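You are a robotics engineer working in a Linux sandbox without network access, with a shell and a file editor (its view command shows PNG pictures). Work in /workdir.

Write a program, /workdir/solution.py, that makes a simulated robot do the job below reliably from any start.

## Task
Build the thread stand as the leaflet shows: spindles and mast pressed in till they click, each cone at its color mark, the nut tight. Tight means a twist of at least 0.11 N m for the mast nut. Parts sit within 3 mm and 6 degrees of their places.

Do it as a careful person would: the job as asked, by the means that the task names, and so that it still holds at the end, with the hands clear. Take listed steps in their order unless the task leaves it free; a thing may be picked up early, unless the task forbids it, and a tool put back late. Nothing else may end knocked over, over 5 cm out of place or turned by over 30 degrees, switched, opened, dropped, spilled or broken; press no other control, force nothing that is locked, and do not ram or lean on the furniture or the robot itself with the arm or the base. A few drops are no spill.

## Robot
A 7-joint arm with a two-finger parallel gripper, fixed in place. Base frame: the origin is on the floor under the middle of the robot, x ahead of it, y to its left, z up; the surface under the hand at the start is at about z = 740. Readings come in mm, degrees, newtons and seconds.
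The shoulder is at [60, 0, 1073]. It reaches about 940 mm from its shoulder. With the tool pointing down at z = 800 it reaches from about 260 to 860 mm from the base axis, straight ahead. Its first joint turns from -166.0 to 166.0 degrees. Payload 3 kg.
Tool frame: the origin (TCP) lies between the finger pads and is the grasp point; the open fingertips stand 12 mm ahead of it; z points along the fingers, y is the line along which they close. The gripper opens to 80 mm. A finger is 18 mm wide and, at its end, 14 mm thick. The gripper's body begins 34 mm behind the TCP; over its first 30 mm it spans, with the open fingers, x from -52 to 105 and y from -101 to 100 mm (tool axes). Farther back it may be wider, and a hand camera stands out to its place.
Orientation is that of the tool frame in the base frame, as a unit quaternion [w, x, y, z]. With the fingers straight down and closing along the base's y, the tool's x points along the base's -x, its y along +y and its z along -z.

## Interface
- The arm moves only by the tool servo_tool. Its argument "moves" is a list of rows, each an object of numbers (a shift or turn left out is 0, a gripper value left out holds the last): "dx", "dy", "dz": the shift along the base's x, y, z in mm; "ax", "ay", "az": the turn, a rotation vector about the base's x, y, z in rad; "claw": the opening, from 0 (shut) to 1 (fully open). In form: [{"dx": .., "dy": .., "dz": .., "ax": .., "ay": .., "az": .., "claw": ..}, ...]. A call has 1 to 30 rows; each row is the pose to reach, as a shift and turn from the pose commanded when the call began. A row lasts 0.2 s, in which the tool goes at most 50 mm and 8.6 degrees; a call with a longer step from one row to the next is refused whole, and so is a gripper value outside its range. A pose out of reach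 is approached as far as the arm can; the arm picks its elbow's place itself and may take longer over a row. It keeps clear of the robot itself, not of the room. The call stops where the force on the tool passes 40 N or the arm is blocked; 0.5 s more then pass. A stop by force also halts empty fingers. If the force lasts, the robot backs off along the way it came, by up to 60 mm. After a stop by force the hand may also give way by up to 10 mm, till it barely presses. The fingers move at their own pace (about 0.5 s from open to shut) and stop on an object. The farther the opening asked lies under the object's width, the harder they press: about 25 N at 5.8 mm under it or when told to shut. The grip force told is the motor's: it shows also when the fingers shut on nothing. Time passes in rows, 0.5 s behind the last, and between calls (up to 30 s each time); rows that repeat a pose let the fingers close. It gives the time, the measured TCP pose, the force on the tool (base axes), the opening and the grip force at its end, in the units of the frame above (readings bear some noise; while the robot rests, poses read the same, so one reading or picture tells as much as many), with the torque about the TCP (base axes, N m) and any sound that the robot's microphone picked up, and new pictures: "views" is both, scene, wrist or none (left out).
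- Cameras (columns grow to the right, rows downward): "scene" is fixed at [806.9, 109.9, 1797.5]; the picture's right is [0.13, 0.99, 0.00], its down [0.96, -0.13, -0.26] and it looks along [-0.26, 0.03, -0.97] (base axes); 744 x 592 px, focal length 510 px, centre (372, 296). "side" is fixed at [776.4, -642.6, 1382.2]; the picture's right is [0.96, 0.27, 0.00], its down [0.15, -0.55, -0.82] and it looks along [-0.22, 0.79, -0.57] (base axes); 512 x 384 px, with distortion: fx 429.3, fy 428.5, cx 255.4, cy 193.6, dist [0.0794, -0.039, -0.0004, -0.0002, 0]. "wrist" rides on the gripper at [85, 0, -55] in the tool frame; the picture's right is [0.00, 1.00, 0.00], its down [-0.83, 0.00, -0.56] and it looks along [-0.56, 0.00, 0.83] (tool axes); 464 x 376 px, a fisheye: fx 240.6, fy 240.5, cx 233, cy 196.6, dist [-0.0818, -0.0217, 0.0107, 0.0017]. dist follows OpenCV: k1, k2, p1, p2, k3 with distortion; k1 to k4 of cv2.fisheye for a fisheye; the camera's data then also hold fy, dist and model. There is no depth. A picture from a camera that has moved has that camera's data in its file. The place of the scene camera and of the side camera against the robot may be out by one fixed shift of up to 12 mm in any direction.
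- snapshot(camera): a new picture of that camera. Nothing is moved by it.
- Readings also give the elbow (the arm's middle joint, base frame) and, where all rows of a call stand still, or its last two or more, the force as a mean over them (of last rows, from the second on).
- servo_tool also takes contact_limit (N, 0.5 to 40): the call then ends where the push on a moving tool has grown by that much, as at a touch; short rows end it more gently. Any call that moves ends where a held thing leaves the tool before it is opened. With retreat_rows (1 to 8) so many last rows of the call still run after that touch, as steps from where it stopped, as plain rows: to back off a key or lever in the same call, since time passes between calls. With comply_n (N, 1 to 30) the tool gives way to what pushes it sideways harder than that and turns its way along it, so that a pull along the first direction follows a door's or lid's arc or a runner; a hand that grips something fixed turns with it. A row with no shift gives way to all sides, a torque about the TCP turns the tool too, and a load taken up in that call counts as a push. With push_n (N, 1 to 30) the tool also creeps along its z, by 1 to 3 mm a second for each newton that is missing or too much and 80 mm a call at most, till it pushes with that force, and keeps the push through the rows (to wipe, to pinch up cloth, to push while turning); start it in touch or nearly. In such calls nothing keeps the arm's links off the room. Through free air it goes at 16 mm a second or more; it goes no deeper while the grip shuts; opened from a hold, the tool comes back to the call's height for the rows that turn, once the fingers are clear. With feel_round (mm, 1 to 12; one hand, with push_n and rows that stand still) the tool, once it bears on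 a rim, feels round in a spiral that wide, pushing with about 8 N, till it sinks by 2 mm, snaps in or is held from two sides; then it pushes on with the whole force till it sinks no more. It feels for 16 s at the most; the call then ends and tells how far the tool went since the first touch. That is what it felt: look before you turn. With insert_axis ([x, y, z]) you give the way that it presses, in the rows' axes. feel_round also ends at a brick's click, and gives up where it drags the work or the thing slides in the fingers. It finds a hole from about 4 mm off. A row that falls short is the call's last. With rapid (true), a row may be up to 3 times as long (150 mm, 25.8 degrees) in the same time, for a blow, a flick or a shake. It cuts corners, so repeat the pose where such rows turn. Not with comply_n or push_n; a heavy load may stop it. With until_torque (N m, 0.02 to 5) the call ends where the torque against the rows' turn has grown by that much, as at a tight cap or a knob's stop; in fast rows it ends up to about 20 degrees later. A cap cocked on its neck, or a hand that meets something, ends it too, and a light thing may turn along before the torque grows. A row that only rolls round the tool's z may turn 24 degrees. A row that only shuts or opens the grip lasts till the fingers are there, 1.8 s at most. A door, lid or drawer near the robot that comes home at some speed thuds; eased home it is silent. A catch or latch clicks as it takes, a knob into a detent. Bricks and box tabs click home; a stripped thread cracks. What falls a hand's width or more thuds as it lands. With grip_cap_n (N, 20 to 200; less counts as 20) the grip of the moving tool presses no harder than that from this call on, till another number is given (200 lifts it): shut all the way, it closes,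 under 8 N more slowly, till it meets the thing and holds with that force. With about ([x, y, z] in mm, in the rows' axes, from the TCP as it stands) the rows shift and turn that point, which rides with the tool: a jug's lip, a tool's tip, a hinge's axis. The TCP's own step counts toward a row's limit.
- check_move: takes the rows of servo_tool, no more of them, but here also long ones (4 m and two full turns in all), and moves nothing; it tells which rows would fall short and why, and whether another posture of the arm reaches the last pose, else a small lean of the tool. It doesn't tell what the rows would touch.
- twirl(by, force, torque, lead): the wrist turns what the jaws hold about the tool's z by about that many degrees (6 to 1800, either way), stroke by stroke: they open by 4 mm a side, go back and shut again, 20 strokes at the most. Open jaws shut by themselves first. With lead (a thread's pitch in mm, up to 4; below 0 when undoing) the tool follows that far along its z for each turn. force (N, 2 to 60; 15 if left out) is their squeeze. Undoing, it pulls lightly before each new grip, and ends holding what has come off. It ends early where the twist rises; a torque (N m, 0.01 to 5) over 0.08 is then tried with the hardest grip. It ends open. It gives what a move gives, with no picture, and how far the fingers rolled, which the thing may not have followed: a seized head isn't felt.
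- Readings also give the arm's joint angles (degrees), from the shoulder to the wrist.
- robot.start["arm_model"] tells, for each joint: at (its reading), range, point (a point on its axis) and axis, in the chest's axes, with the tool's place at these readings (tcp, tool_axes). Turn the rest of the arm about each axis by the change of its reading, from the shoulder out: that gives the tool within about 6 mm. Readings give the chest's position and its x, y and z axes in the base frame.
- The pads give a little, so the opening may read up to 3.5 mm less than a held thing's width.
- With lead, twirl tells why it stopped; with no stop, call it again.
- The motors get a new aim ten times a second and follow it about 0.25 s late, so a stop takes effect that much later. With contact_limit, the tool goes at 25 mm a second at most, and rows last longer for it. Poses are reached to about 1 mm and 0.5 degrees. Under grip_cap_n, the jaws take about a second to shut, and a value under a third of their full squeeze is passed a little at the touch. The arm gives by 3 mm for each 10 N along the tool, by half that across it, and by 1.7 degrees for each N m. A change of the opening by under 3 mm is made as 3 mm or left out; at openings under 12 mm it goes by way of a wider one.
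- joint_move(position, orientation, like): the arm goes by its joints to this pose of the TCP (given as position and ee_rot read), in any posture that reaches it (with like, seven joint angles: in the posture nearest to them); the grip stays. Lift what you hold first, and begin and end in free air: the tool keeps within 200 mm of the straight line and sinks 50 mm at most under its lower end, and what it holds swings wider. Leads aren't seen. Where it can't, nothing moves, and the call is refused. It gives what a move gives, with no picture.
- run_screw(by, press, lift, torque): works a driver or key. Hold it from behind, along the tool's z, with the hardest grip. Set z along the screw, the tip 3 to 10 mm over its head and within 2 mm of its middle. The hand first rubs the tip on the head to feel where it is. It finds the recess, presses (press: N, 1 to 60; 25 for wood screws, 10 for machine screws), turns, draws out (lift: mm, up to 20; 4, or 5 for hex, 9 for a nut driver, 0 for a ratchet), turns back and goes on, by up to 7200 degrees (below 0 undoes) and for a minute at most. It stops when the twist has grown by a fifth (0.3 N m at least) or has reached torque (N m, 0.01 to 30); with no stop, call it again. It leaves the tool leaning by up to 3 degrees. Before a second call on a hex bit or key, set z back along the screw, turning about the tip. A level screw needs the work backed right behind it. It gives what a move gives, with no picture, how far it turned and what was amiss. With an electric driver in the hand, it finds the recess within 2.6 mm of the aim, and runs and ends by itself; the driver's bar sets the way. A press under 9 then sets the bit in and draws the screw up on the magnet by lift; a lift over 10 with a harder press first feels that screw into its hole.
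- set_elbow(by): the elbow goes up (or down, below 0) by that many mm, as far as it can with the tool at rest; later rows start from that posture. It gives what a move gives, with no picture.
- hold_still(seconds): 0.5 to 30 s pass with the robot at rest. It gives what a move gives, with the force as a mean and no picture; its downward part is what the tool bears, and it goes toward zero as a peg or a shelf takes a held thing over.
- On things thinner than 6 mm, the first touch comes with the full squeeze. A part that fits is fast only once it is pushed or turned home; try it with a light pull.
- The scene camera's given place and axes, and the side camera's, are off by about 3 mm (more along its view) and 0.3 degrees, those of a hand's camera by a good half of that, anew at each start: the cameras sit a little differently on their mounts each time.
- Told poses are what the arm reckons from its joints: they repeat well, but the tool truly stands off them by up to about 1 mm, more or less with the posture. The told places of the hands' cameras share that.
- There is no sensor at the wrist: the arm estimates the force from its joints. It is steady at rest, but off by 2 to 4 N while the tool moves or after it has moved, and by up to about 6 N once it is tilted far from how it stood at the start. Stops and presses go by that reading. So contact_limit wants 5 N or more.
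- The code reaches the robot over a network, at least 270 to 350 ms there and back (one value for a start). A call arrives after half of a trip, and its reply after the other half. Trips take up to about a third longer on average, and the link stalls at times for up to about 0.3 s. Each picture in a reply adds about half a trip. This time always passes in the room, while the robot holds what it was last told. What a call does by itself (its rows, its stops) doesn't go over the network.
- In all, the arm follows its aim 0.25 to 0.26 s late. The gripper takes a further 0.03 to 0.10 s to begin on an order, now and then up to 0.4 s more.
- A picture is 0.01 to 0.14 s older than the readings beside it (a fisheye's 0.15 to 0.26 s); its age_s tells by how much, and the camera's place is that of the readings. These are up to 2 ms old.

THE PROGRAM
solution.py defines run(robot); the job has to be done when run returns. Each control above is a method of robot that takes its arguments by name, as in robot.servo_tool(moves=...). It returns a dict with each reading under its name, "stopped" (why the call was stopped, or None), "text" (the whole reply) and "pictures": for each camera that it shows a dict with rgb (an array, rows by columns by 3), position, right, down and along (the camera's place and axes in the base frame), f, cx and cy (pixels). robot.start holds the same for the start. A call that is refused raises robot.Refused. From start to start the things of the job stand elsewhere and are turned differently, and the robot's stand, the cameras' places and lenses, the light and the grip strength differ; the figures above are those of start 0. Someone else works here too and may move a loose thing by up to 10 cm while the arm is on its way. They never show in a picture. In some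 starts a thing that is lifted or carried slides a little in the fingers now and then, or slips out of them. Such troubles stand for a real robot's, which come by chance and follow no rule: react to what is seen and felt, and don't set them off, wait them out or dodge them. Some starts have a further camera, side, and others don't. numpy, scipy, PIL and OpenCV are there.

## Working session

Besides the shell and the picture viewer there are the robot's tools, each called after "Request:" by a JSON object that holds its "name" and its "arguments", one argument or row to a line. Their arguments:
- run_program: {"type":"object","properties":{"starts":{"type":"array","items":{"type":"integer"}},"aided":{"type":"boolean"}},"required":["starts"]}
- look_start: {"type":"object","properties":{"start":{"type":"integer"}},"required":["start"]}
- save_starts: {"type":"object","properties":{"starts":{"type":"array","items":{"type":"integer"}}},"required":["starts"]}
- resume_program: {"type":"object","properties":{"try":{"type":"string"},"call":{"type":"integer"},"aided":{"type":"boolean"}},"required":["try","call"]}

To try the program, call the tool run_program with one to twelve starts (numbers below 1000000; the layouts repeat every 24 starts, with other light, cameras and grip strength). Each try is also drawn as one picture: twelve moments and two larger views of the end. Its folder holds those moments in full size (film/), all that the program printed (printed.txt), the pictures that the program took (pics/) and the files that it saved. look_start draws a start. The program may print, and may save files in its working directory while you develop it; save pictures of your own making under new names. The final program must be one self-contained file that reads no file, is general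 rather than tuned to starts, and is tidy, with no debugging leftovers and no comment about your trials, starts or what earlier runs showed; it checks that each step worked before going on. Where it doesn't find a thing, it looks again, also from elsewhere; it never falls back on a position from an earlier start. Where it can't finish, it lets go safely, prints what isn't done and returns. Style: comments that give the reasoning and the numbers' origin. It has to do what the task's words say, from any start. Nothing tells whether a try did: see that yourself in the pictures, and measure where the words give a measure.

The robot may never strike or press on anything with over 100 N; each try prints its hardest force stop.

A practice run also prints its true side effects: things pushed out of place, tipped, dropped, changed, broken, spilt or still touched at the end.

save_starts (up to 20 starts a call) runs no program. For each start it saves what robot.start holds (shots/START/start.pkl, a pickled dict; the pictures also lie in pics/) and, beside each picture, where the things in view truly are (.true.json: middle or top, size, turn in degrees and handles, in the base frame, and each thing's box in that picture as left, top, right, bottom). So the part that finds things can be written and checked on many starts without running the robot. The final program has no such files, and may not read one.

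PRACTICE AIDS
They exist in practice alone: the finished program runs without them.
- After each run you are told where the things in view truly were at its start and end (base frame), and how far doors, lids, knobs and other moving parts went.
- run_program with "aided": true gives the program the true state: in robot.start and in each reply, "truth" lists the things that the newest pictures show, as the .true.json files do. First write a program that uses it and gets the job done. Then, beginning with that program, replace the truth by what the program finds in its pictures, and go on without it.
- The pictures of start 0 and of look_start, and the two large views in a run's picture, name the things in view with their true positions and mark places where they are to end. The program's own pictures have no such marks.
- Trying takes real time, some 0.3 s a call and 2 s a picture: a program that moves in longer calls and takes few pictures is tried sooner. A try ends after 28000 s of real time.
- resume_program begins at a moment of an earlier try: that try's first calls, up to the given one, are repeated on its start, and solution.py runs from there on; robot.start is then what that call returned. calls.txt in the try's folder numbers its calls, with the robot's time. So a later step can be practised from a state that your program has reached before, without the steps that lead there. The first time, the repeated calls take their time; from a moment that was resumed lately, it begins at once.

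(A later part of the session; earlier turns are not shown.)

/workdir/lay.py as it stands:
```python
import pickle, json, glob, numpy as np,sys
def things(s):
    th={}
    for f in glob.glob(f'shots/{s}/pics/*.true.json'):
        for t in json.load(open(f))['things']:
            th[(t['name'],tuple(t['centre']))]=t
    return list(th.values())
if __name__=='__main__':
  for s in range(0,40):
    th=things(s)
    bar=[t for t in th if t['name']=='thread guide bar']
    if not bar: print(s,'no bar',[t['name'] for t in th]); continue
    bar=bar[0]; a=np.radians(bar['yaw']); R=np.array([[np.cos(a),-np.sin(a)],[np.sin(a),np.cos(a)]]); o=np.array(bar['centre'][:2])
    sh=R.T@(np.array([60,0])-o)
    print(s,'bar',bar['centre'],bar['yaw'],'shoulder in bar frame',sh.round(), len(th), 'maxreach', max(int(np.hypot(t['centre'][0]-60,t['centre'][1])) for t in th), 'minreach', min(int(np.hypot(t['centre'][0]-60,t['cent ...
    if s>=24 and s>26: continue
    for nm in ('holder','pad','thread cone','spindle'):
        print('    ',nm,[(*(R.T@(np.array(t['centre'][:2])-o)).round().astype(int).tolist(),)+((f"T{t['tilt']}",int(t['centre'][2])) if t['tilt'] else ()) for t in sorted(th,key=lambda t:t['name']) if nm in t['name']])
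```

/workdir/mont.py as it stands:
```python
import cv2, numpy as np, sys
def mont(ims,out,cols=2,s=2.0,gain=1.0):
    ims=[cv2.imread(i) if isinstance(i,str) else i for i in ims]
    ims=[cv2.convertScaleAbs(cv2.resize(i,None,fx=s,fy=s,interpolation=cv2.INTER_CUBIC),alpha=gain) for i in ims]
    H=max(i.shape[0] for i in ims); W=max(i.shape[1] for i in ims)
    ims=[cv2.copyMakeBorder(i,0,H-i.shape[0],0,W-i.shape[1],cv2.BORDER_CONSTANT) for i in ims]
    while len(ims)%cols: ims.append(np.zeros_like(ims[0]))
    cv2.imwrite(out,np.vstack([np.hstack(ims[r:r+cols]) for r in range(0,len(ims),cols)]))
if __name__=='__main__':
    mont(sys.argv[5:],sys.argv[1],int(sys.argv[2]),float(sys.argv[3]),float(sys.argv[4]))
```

View /workdir/v/a.png

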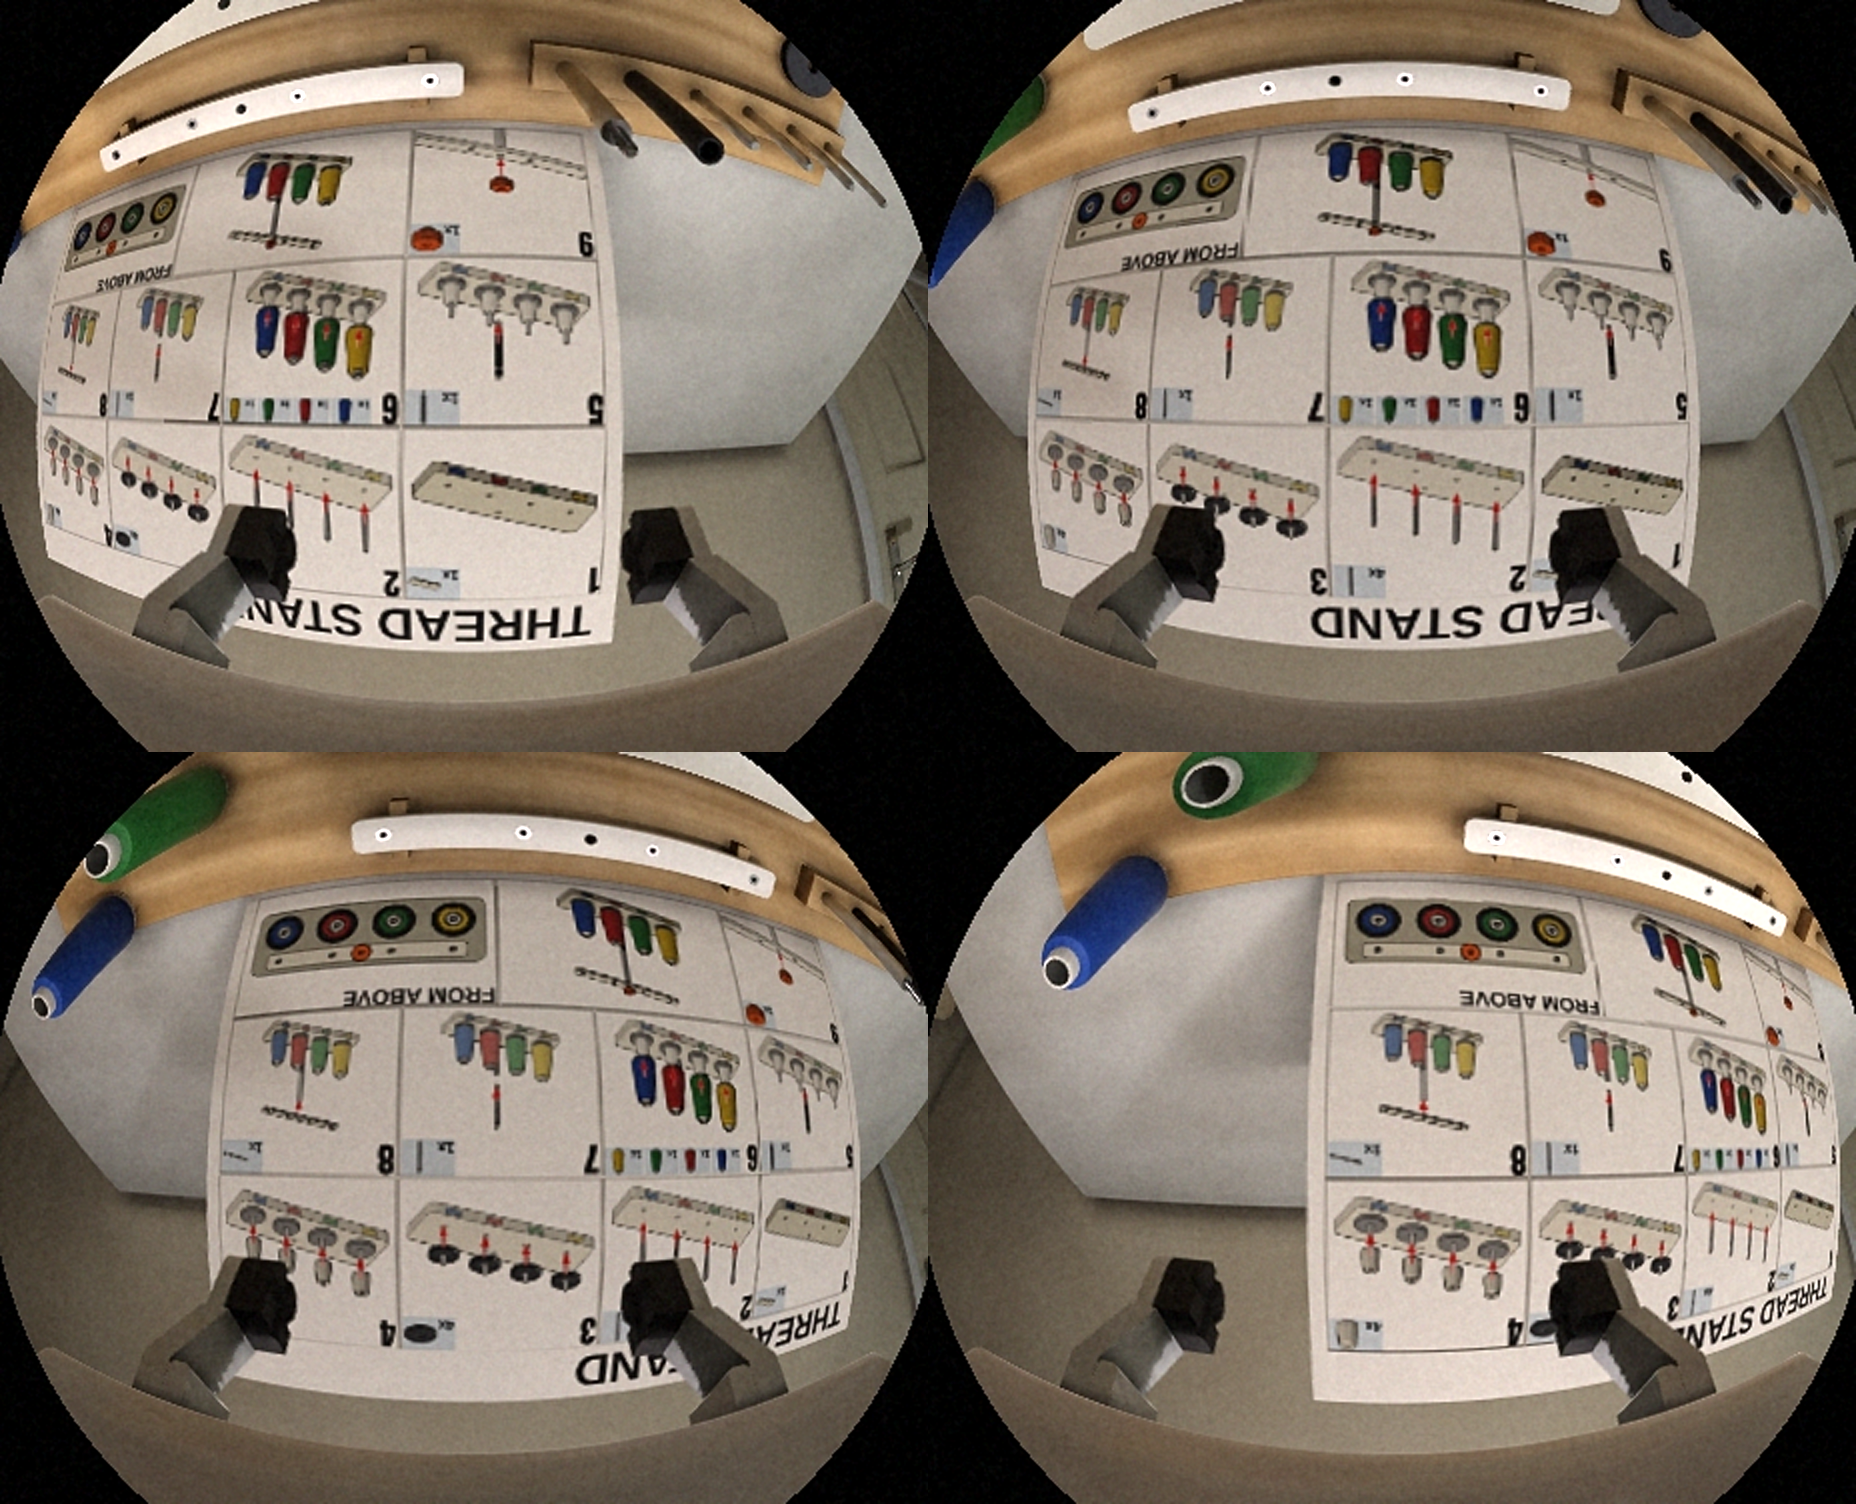

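View /workdir/v/c.png

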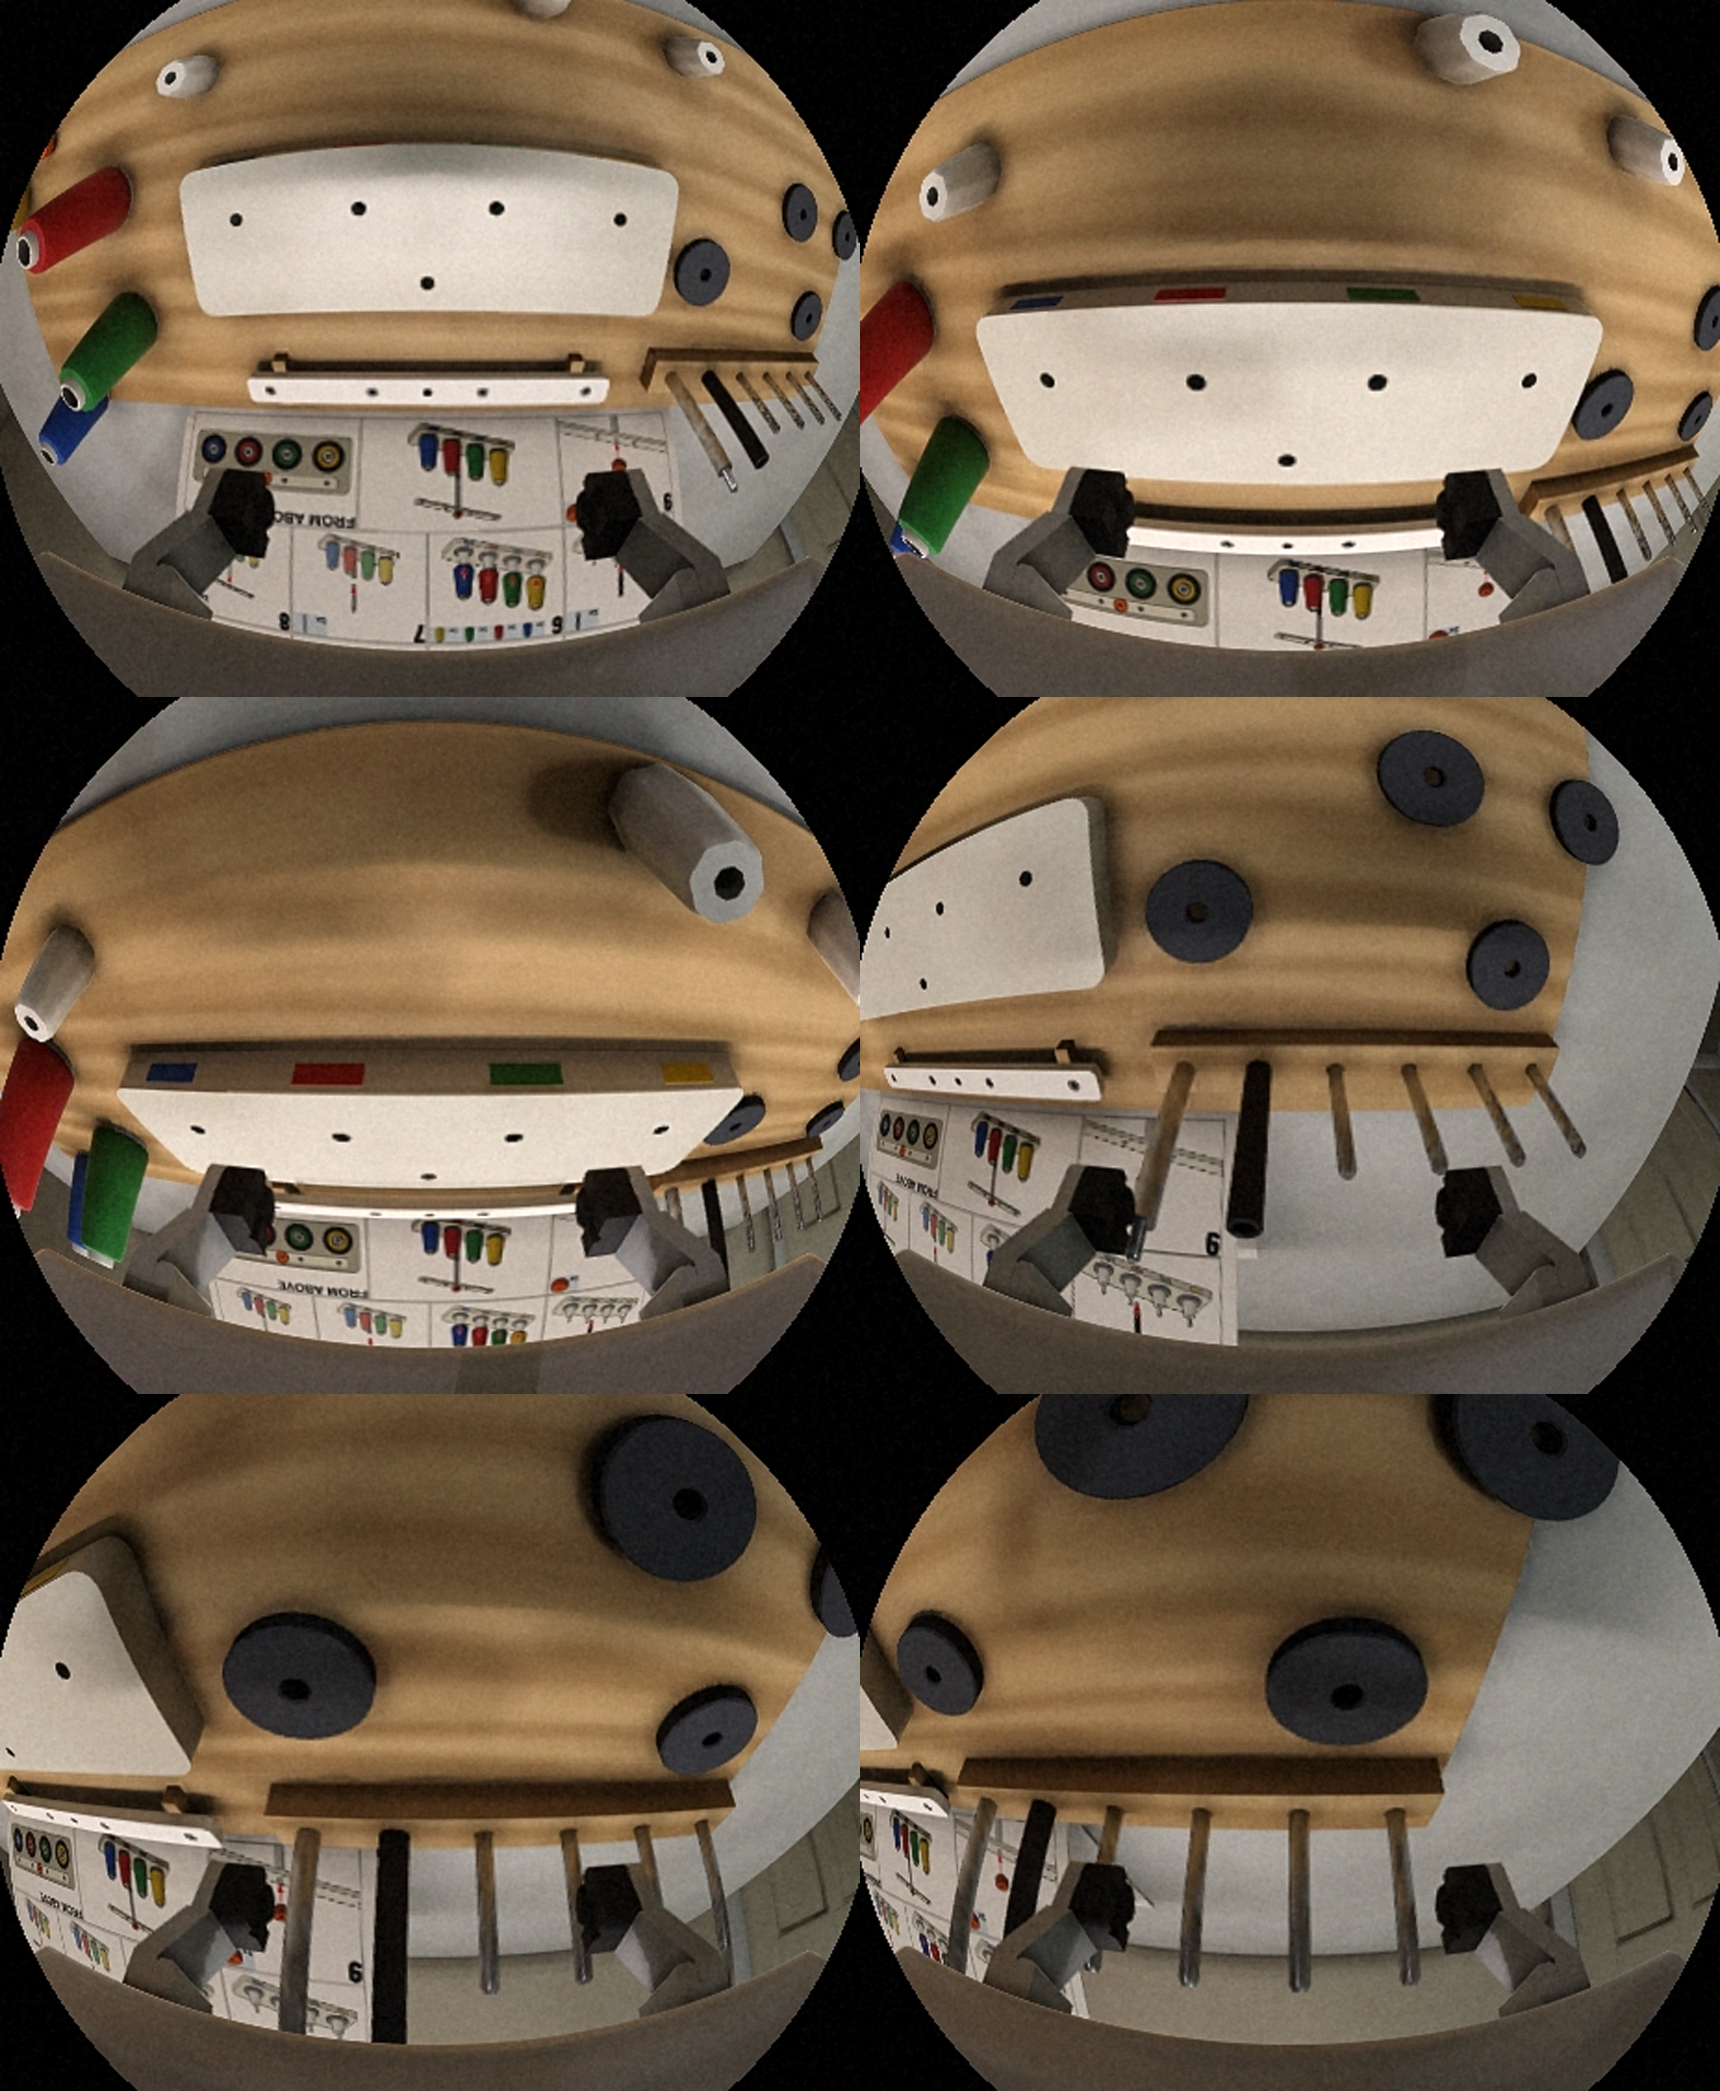

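```bash
cd /workdir; cat > cam.py <<'E'
import numpy as np, cv2, pickle, json
class Cam:
    def __init__(s,pic):
        s.rgb=pic.get('rgb'); s.o=np.array(pic['position'],float)
        M=np.array([pic['right'],pic['down'],pic['along']],float); U,_,V=np.linalg.svd(M); s.M=U@V
        s.f=np.array([pic['f'],pic.get('fy',pic['f'])]); s.c=np.array([pic['cx'],pic['cy']],float)
        s.model=pic.get('model'); s.k=np.array(pic.get('dist',[0]*5),float)
    def proj(s,P):
        Q=(np.asarray(P,float)-s.o)@s.M.T
        if s.model=='fisheye':
            r=np.hypot(Q[...,0],Q[...,1])+1e-9; t=np.arctan2(r,Q[...,2]); k=s.k; t2=t*t
            d=t*(1+t2*(k[0]+t2*(k[1]+t2*(k[2]+t2*k[3])))); xy=Q[...,:2]*(d/r)[...,None]
        else:
            xy=Q[...,:2]/Q[...,2:]
            if s.model:
                k=s.k; r2=(xy**2).sum(-1); x,y=xy[...,0],xy[...,1]; g=1+r2*(k[0]+r2*(k[1]+r2*k[4]))
                xy=np.stack([x*g+2*k[2]*x*y+k[3]*(r2+2*x*x),y*g+k[2]*(r2+2*y*y)+2*k[3]*x*y],-1)
        return xy*s.f+s.c
    def ray(s,uv):
        xy=(np.asarray(uv,float)-s.c)/s.f
        if s.model=='fisheye':
            d=np.linalg.norm(xy,axis=-1)+1e-12; t=d.copy(); k=s.k
            for _ in range(20):
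                t2=t*t; t=d/(1+t2*(k[0]+t2*(k[1]+t2*(k[2]+t2*k[3]))))
            Q=np.concatenate([xy*(np.sin(t)/d)[...,None],np.cos(t)[...,None]],-1)
        else:
            if s.model:
                x0=xy.copy();k=s.k
                for _ in range(10):
                    r2=(xy**2).sum(-1,keepdims=True); xy=x0/(1+r2*(k[0]+r2*(k[1]+r2*k[4])))
            Q=np.concatenate([xy,np.ones(xy.shape[:-1]+(1,))],-1); Q/=np.linalg.norm(Q,axis=-1,keepdims=True)
        return Q@s.M
    def atz(s,uv,z):
        d=s.ray(uv); return s.o+d*((z-s.o[2])/d[...,2])[...,None]
    def plane(s,o,ex,ey,w,h,res):
        u,v=np.meshgrid(np.arange(w)*res,np.arange(h)*res)
        uv=s.proj(np.asarray(o)+u[...,None]*ex+v[...,None]*ey).astype(np.float32)
        return cv2.remap(s.rgb,uv[...,0],uv[...,1],cv2.INTER_CUBIC)
def load(p):
    if p.endswith('.pkl'): return Cam(pickle.load(open(p,'rb'))[0])
    d=json.load(open(p[:-4]+'.json')); d['rgb']=cv2.imread(p)[...,::-1].copy(); return Cam(d)
def tri(obs):
    A=np.zeros((3,3));b=np.zeros(3)
    for c,uv in obs:
        d=c.ray(uv); P=np.eye(3)-np.outer(d,d); A+=P; b+=P@c.o
    X=np.linalg.solve(A,b); return X,[np.linalg.norm(c.proj(X)-uv).round(2) for c,uv in obs]
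E
cat > t.py <<'E'
from cam import *
from mont import mont
d='runs/003_start0/'
o=np.array([673,277,0.]); c=np.sqrt(.5); ex=np.array([c,-c,0]); ey=np.array([c,c,0]); ez=np.array([0,0,1.])
B=lambda P:np.array([(P-o)@ex,(P-o)@ey,P[2]])
L=[load(d+f'leaf{i}.pkl') for i in range(12)]
for nm,obs in (('TL',[(L[0],(612/2,643/2)),(L[2],(866/2,(1335-752)/2))]),('TR',[(L[1],((1040-928)/2,588/2)),(L[3],((1313-928)/2,(1398-752)/2))]),('BR',[(L[2],(247/2,(897-752)/2)),(L[3],((1326-928)/2,(877-752)/2))]),('BL',[(L[0],(598/2,128/2)),(L[1],((1652-928)/2,155/2))])):
    X,e=tri(obs); print(nm,B(X).round(1),e)
ims=[cv2.rotate(cv2.imread(d+f'leaf{i}.png'),cv2.ROTATE_180) for i in (8,9,10,11,4,6)]
mont(ims,'v/a.png',2,2,1.4)
E
python3 t.py
```

```text
TL [-198.8  155.2 1012. ] [np.float64(5.52), np.float64(3.91)]
TR [ 211.7  181.8 1003.9] [np.float64(1.05), np.float64(1.39)]
BR [208.9  32.6 755.5] [np.float64(0.11), np.float64(0.12)]
BL [-215.5   41.7  730.3] [np.float64(0.62), np.float64(0.56)]
```

View /workdir/v/a.png

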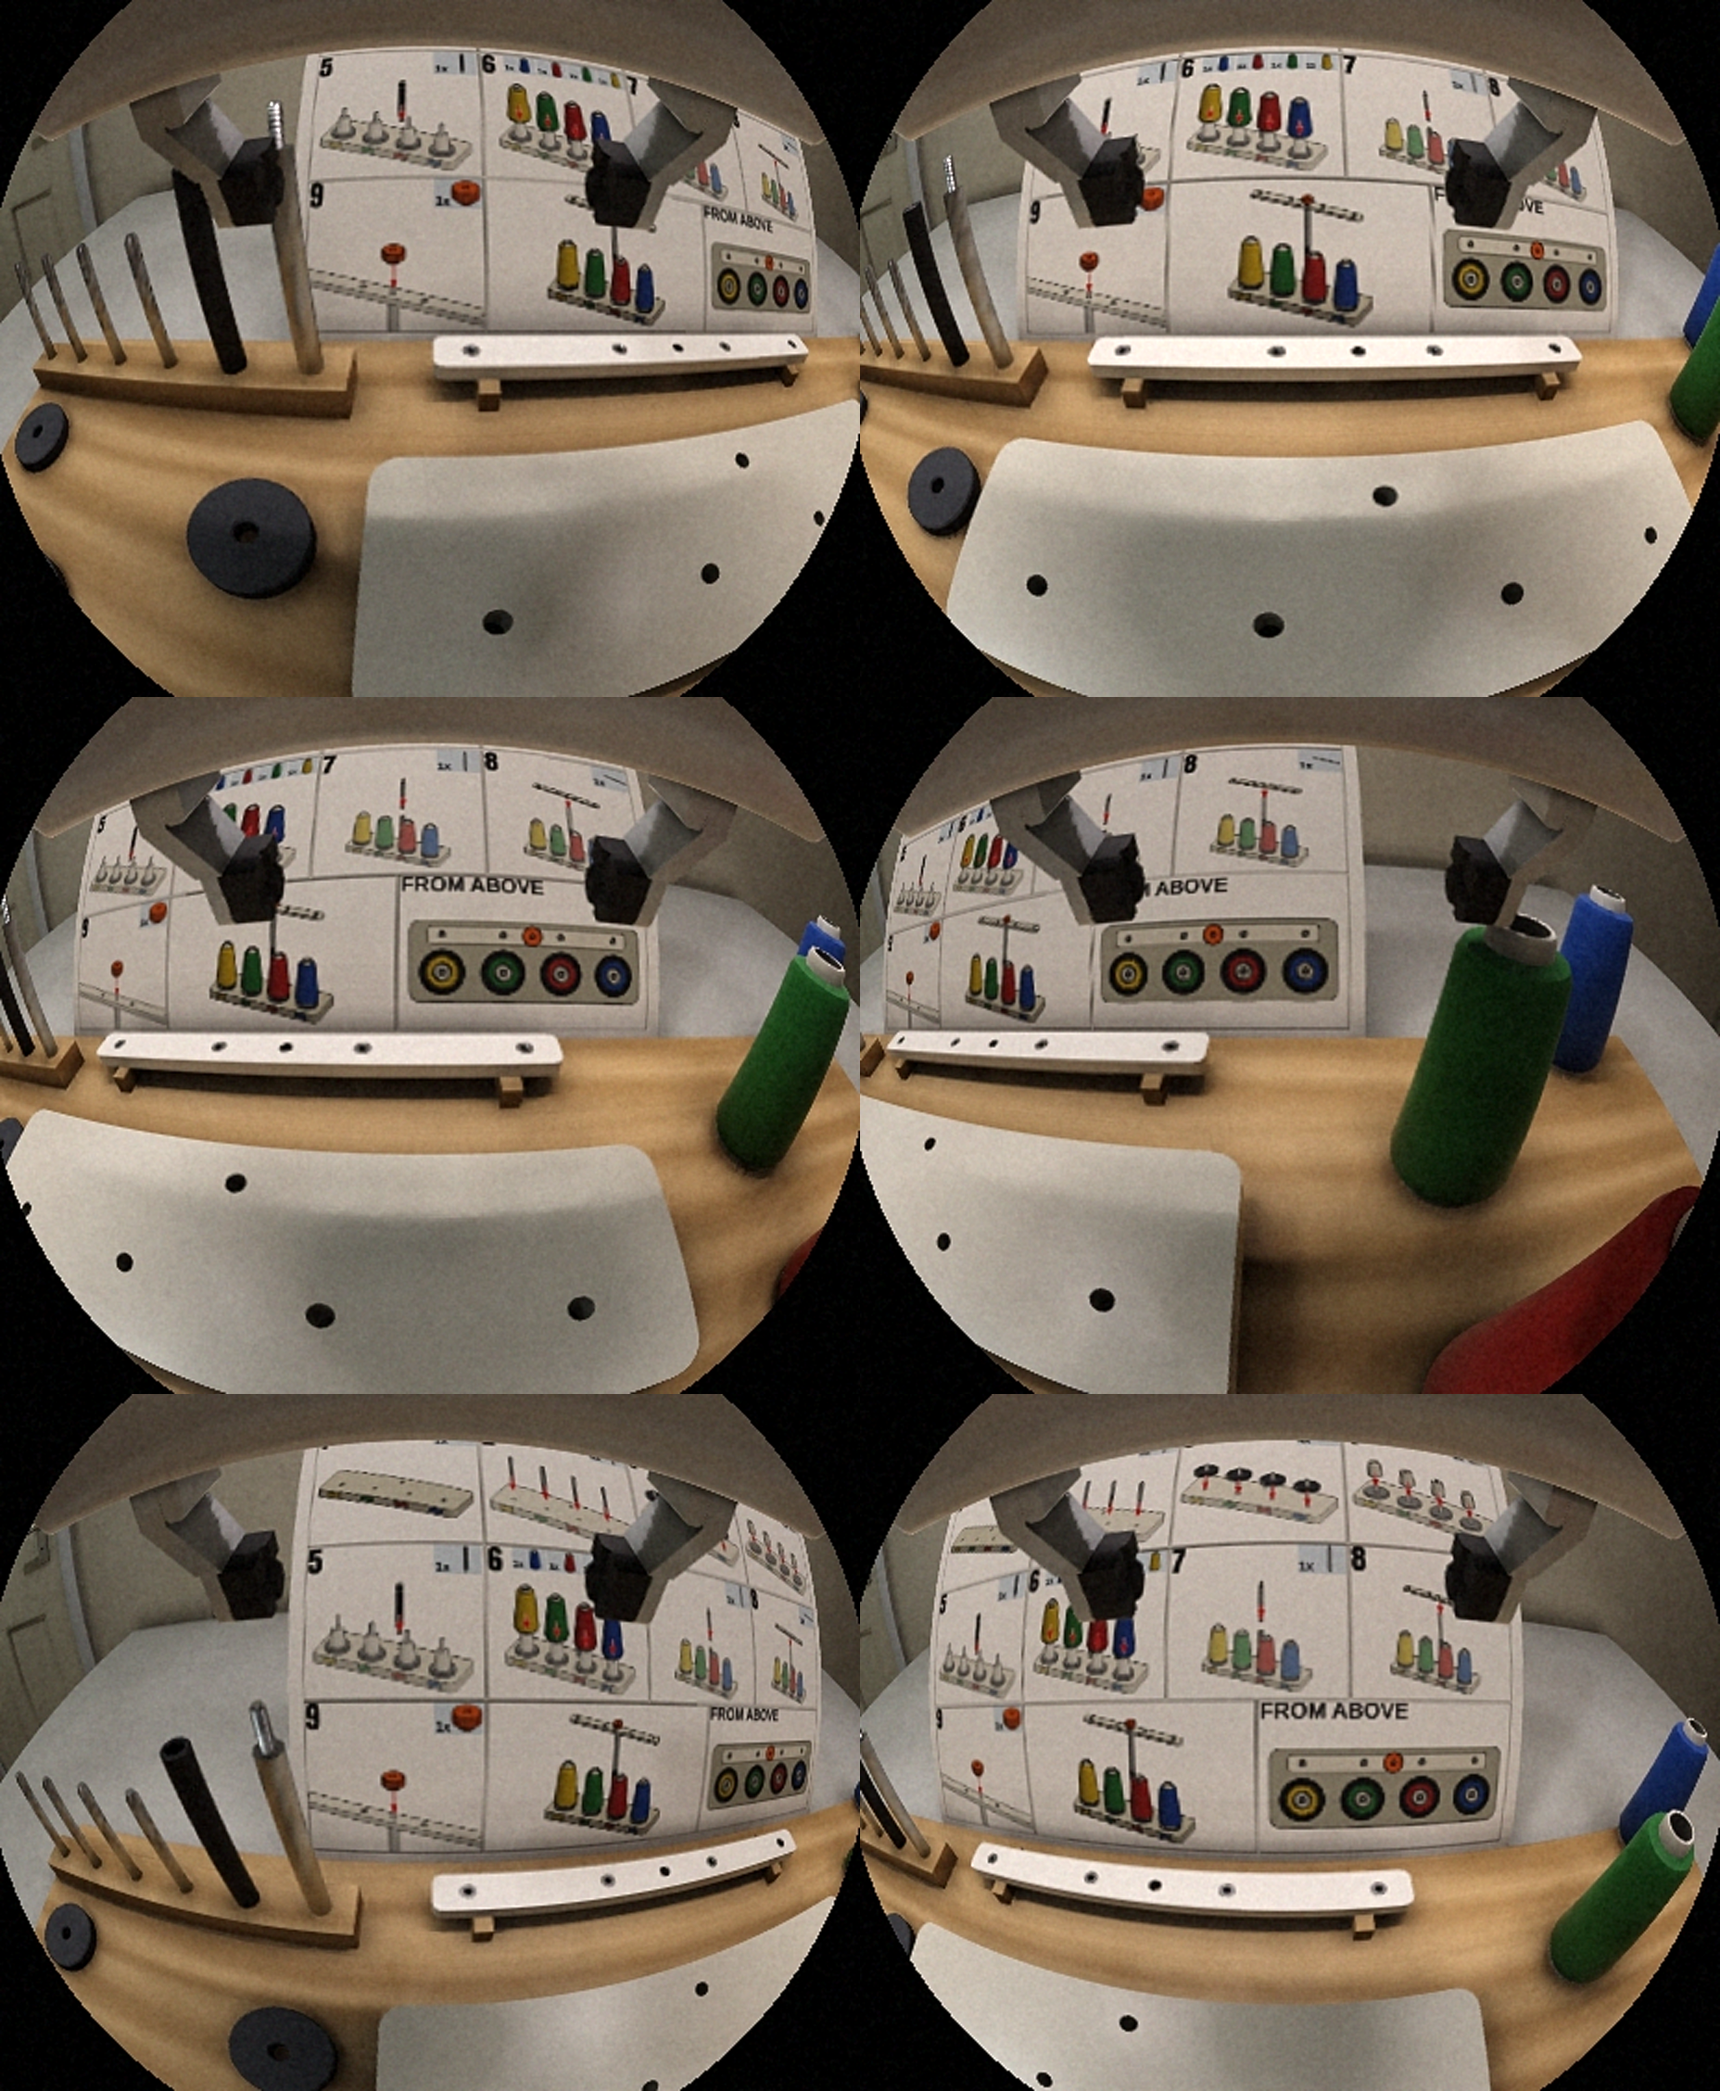

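```bash
cd /workdir; head -c 1500 runs/003_start0/printed.txt; echo; head -8 runs/003_start0/calls.txt; cat > t.py <<'E'
from cam import *
from mont import mont
d='runs/003_start0/'
r=pickle.load(open(d+'rack0.pkl','rb'))[1]
print(r.keys()); print([(t['name'],t['centre']) for t in r['truth']] if isinstance(r['truth'],list) else r['truth'])
o=np.array([673,277,0.]); c=np.sqrt(.5); ex=np.array([c,-c,0]); ey=np.array([c,c,0]); ez=np.array([0,0,1.])
B=lambda P:np.array([(P-o)@ex,(P-o)@ey,P[2]])
W=lambda x,y,z:o+x*ex+y*ey+z*ez
C={n:load(d+n+'.pkl') for n in ['top0','top1','top2','rack0','rack1','rack2']+[f'leaf{i}' for i in range(12)]}
def blob(c,uv,r=9):
    g=c.rgb.mean(2); x,y=np.round(uv).astype(int); w=g[y-r:y+r+1,x-r:x+r+1]
    bg=np.percentile(w,80); m=np.clip((bg-w)/(bg-w.min())-0.3,0,0.4); Y,X=np.mgrid[-r:r+1,-r:r+1]
    return np.array([x+(m*X).sum()/m.sum(),y+(m*Y).sum()/m.sum()])
s=1856/1736/2
for nm,uv in (('h4',(238,222)),('h3',(362,210)),('h2',(501,210)),('h1',(626,222)),('m',(431,286))):
    X=C['top0'].atz(np.array(uv)*s,771); obs=[]
    for n in ('top0','top1','top2','leaf8','leaf9','leaf10','leaf11'):
        p=C[n].proj(X)
        if 20<p[0]<440 and 20<p[1]<250: obs.append((C[n],blob(C[n],blob(C[n],p,12),12)))
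    X,e=tri(obs); print(nm,B(X).round(1),np.array(e))
# leaflet plane sweep
from scipy.optimize import minimize
def img(c,y0,ang,res=1.0):
    up=np.sin(ang)*ey+np.cos(ang)*ez
    return c.plane(W(-230,y0,749)+up*320,ex,-up,int(460/res),int(340/res),res)
def cost(p):
    tot=0
    for a,b in (('leaf1','leaf5'),('leaf2','leaf6'),('leaf1','leaf2'),('leaf2','leaf10'),('leaf1','leaf9')):
        A,Bb=[cv2.GaussianBlur(img(C[n],p[0],np.radians(p[1])).mean(2),(0,0),1.5)[170:300,130:330] for n in (a,b)]
        tot-=np.corrcoef(A.ravel(),Bb.ravel())[0,1]
    return tot
r=minimize(cost,[32,30],method='Nelder-Mead'); print(r.x,r.fun)
mont([img(C[n],r.x[0],np.radians(r.x[1]),0.5)[...,::-1] for n in ('leaf0','leaf3','leaf1','leaf2')],'v/a.png',2,1,1.3)
E
python3 t.py
```

```text
[{'name': 'foam pad', 'centre': [370.0, 483.0, 753.0], 'size': [52.0, 49.0, 9.0], 'yaw': -49.0, 'tilt': 0, 'foot_top_z': [749.0, 758.0]}, {'name': 'cone holder', 'centre': [379.0, 215.0, 768.0], 'size': [32.0, 32.0, 38.0], 'yaw': 179.0, 'tilt': 0, 'foot_top_z': [749.0, 787.0]}, {'name': 'yellow thread cone', 'centre': [806.0, -137.0, 802.0], 'size': [55.0, 52.0, 106.0], 'yaw': -66.0, 'tilt': 0, 'foot_top_z': [749.0, 855.0]}, {'name': 'foam pad', 'centre': [467.0, 351.0, 753.0], 'size': [52.0, 49.0, 9.0], 'yaw': 126.0, 'tilt': 0, 'foot_top_z': [749.0, 758.0]}, {'name': 'cone holder', 'centre': [283.0, 195.0, 754.0], 'size': [32.0, 32.0, 38.0], 'yaw': -44.0, 'tilt': 97, 'foot_top_z': [730.0, 777.0]}, {'name': 'green thread cone', 'centre': [800.0, 72.0, 802.0], 'size': [55.0, 52.0, 106.0], 'yaw': -45.0, 'tilt': 0, 'foot_top_z': [749.0, 855.0]}, {'name': 'foam pad', 'centre': [272.0, 445.0, 753.0], 'size': [52.0, 49.0, 9.0], 'yaw': -148.0, 'tilt': 0, 'foot_top_z': [749.0, 758.0]}, {'name': 'cone holder', 'centre':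 [439.0, 132.0, 768.0], 'size': [32.0, 32.0, 38.0], 'yaw': 9.0, 'tilt': 0, 'foot_top_z': [749.0, 787.0]}, {'name': 'red thread cone', 'centre': [726.0, -2.0, 802.0], 'size': [55.0, 52.0, 106.0], 'yaw': -45.0, 'tilt': 0, 'foot_top_z': [749.0, 855.0]}, {'name': 'foam pad', 'centre': [339.0, 378.0, 753.0], 'size': [52.0, 49.0, 9.0], 'yaw': -155.0, 'tilt': 0, 'foot_top_z': [749.0, 758.0]}, {'name': 'cone holder', 'centre': [613.0, 12.0, 768.0], 'size': [32.0, 32.0, 38.0], '
1 2.5 s servo_tool
2 2.8 s snapshot
3 4.8 s servo_tool
4 5.1 s snapshot
5 7.0 s servo_tool
6 7.3 s snapshot
7 9.3 s servo_tool
8 9.6 s snapshot
dict_keys(['stopped', 'text', 'taken', 'truth'])
[('foam pad', [370.0, 483.0, 753.0]), ('cone holder', [379.0, 215.0, 768.0]), ('yellow thread cone', [806.0, -137.0, 802.0]), ('foam pad', [467.0, 351.0, 753.0]), ('cone holder', [283.0, 195.0, 754.0]), ('green thread cone', [800.0, 72.0, 802.0]), ('foam pad', [272.0, 445.0, 753.0]), ('cone holder', [439.0, 132.0, 768.0]), ('red thread cone', [726.0, -2.0, 802.0]), ('foam pad', [339.0, 378.0, 753.0]), ('cone holder', [613.0, 12.0, 768.0]), ('blue thread cone', [923.0, 51.0, 802.0]), ('thread guide bar', [673.0, 277.0, 765.0]), ('spindle', [394.0, 542.0, 794.0]), ('spindle', [422.0, 514.0, 794.0]), ('spindle', [450.0, 486.0, 794.0])]
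h4 [ 113.8 -130.2  771.7] [0.99 1.55 2.08 6.93 3.75 4.6 ]
h3 [  39.4 -127.1  768.7] [1.09 0.44 0.16 0.77 0.75 0.94]
h2 [ -35.7 -127.   768.6] [0.96 0.24 0.46 0.37 1.04 0.72]
h1 [-110.8 -126.8  768.5] [0.8  0.12 0.47 0.78 0.94]
m [  2.  -80.9 768.4] [1.02 0.22 0.15 0.77 0.42 0.58]
[35.03264672 32.07026721] -4.247630305751241
```

View /workdir/v/a.png

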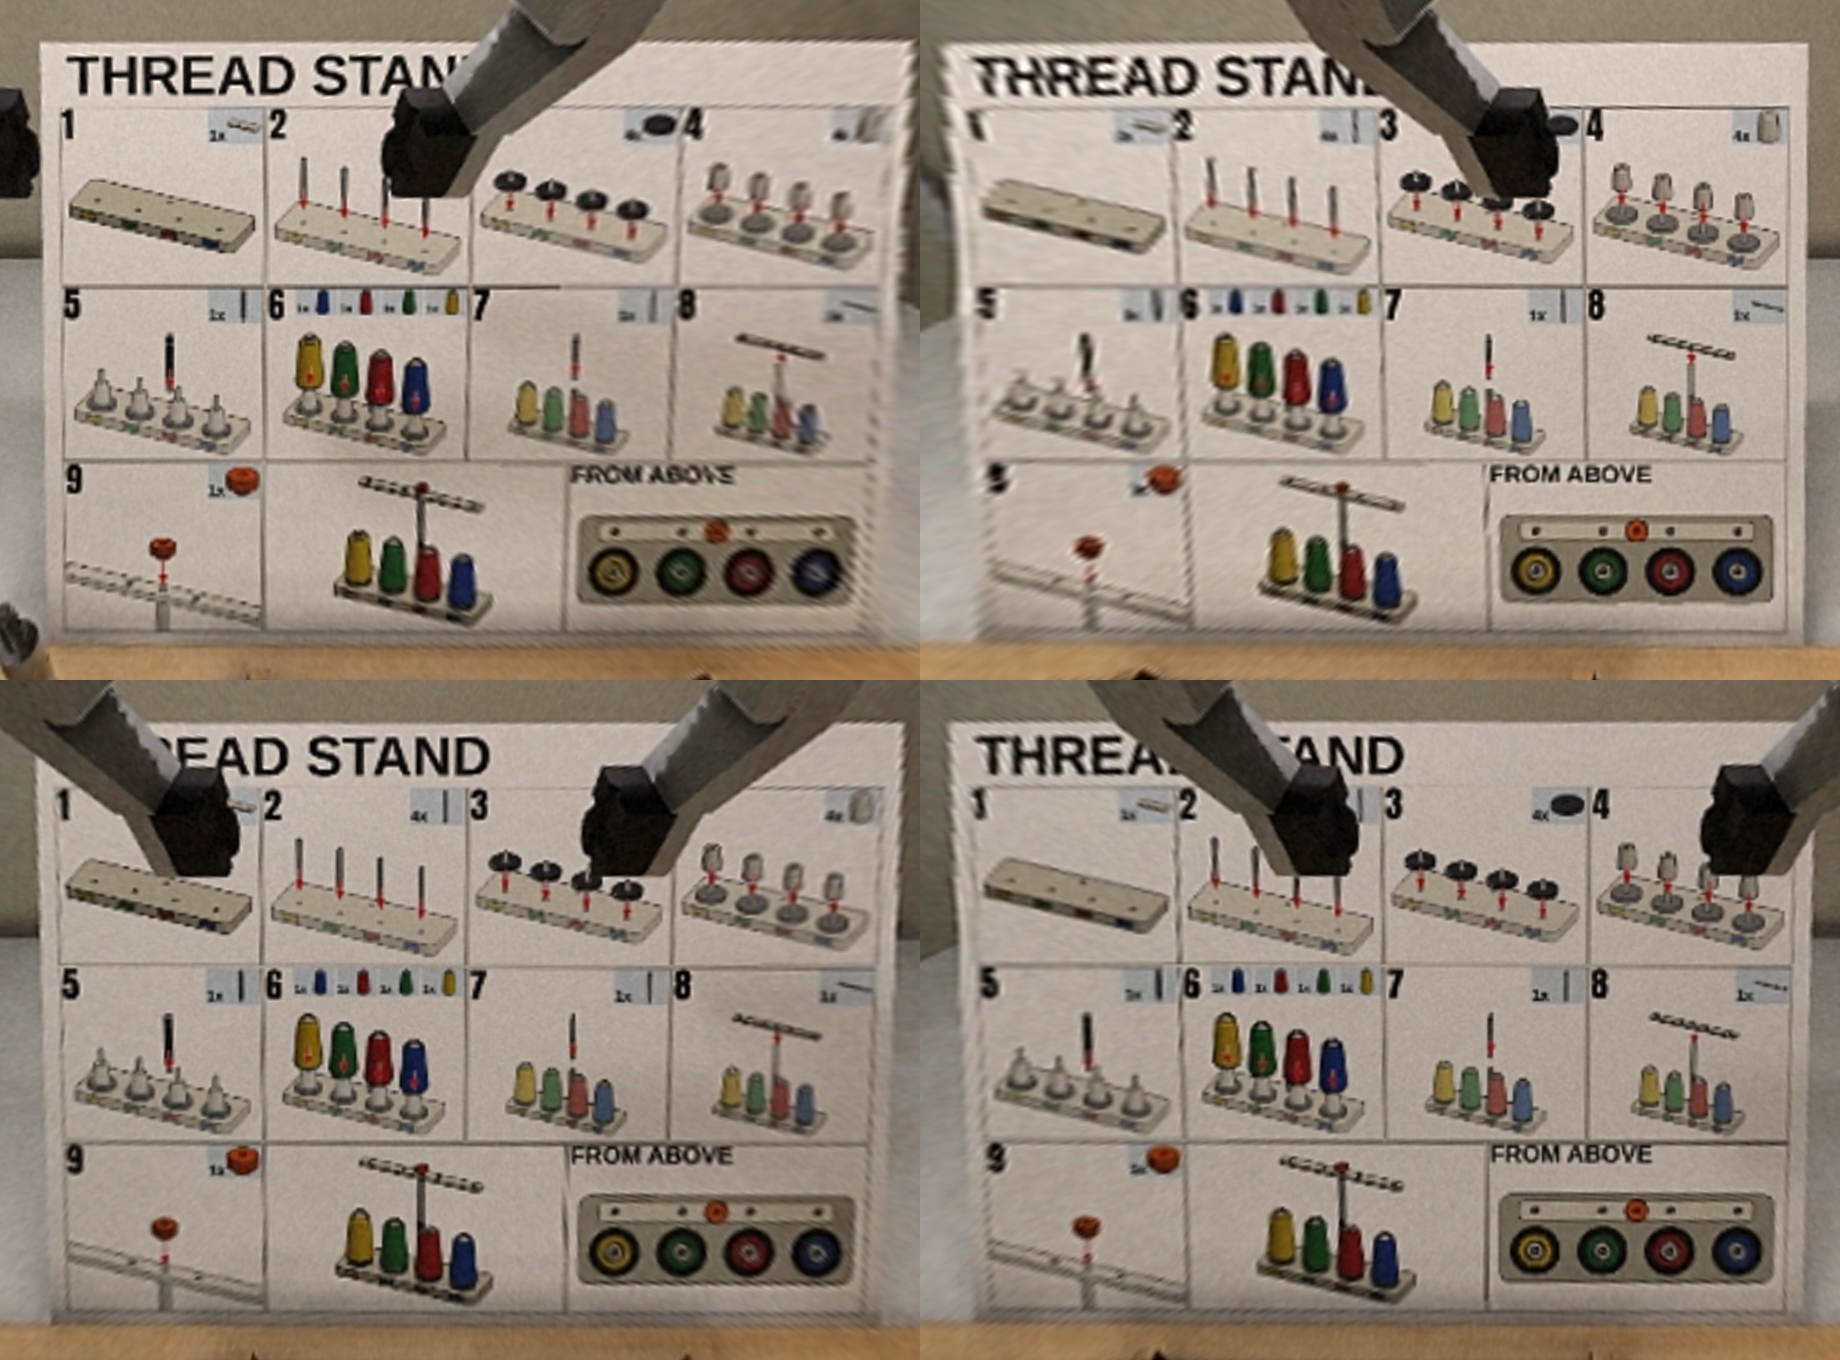

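```bash
cd /workdir; cat > t.py <<'E'
from cam import *
from mont import mont
from lay import things
ims=[]
for s in range(24):
    bar=[t for t in things(s) if t['name']=='thread guide bar'][0]; a=np.radians(bar['yaw'])
    ex=np.array([np.cos(a),np.sin(a),0]); ey=np.array([-np.sin(a),np.cos(a),0]); o=np.array(bar['centre'][:2]+[0.])
    c=load(f'shots/{s}/pics/000_scene.png')
    im=c.plane(o-460*ex+110*ey+[0,0,769],ex,-ey,613,333,1.5)[...,::-1].copy()
    im=cv2.convertScaleAbs(im,alpha=190/np.percentile(im,95))
    for x,y in ((-112.5,-127),(-37.5,-127),(37.5,-127),(112.5,-127),(0,-81),(0,0)):
        cv2.circle(im,(int((x+460)/1.5),int((110-y)/1.5)),6,(0,0,255),1)
    cv2.putText(im,str(s),(5,25),0,0.8,(0,255,255),2)
    ims.append(im)
    print(s,c.o,c.f,c.rgb.shape,c.model)
mont(ims[:12],'v/a.png',3,1);mont(ims[12:],'v/b.png',3,1)
E
python3 t.py
```

```text
0 [ 806.9  109.9 1797.5] [510.5 510.5] (592, 744, 3) None
1 [ 405.3  644.2 1817.4] [650.2 650.2] (592, 744, 3) None
2 [ 434.1 -217.8 2127.4] [813.3 813.3] (592, 744, 3) None
3 [ 478.1 -114.  1844.5] [670.1 670.1] (592, 744, 3) None
4 [ 576.8 -143.9 1794.3] [629.6 629.6] (592, 744, 3) None
5 [ 592.6  -59.5 1848.9] [486.1 486.1] (592, 744, 3) None
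6 [ 405.   367.1 1824.9] [707.9 707.9] (592, 744, 3) None
7 [ 345.1  481.2 1847. ] [517.4 517.4] (592, 744, 3) None
8 [ 514.2  602.1 1795.3] [605. 605.] (592, 744, 3) None
9 [ 458.   248.8 1827.1] [501.6 501.6] (592, 744, 3) None
10 [ 4.5010e+02 -8.0000e-01  1.7921e+03] [752.2 752.2] (592, 744, 3) None
11 [ -87.5  592.2 2085.5] [779.3 779.3] (592, 744, 3) None
12 [ 416.7  699.7 1785.8] [590.7 590.7] (592, 744, 3) None
13 [ 556.2 -140.7 1813.3] [590. 590.] (592, 744, 3) None
14 [ 185.   290.3 2142.8] [767.1 767.1] (592, 744, 3) None
15 [ -34.1 -329.  1784.1] [705.5 705.5] (592, 744, 3) None
16 [ 622.7  191.3 1843.8] [486.3 486.3] (592, 744, 3) None
17 [ 765.1  111.5 2083.3] [813.3 813.3] (592, 744, 3) None
18 [ 469.6 -222.1 1800.7] [666.3 666.3] (592, 744, 3) None
19 [ 176.8  669.7 1796.8] [704.3 704.3] (592, 744, 3) None
20 [ 460.5  153.  1832.4] [639.6 639.6] (592, 744, 3) None
21 [ 404.3  252.9 1809.3] [645.9 645.9] (592, 744, 3) None
22 [ 334.5 -127.5 1774.9] [720.7 720.7] (592, 744, 3) None
23 [ 463.8 -173.3 1842.2] [607.4 607.4] (592, 744, 3) None
```

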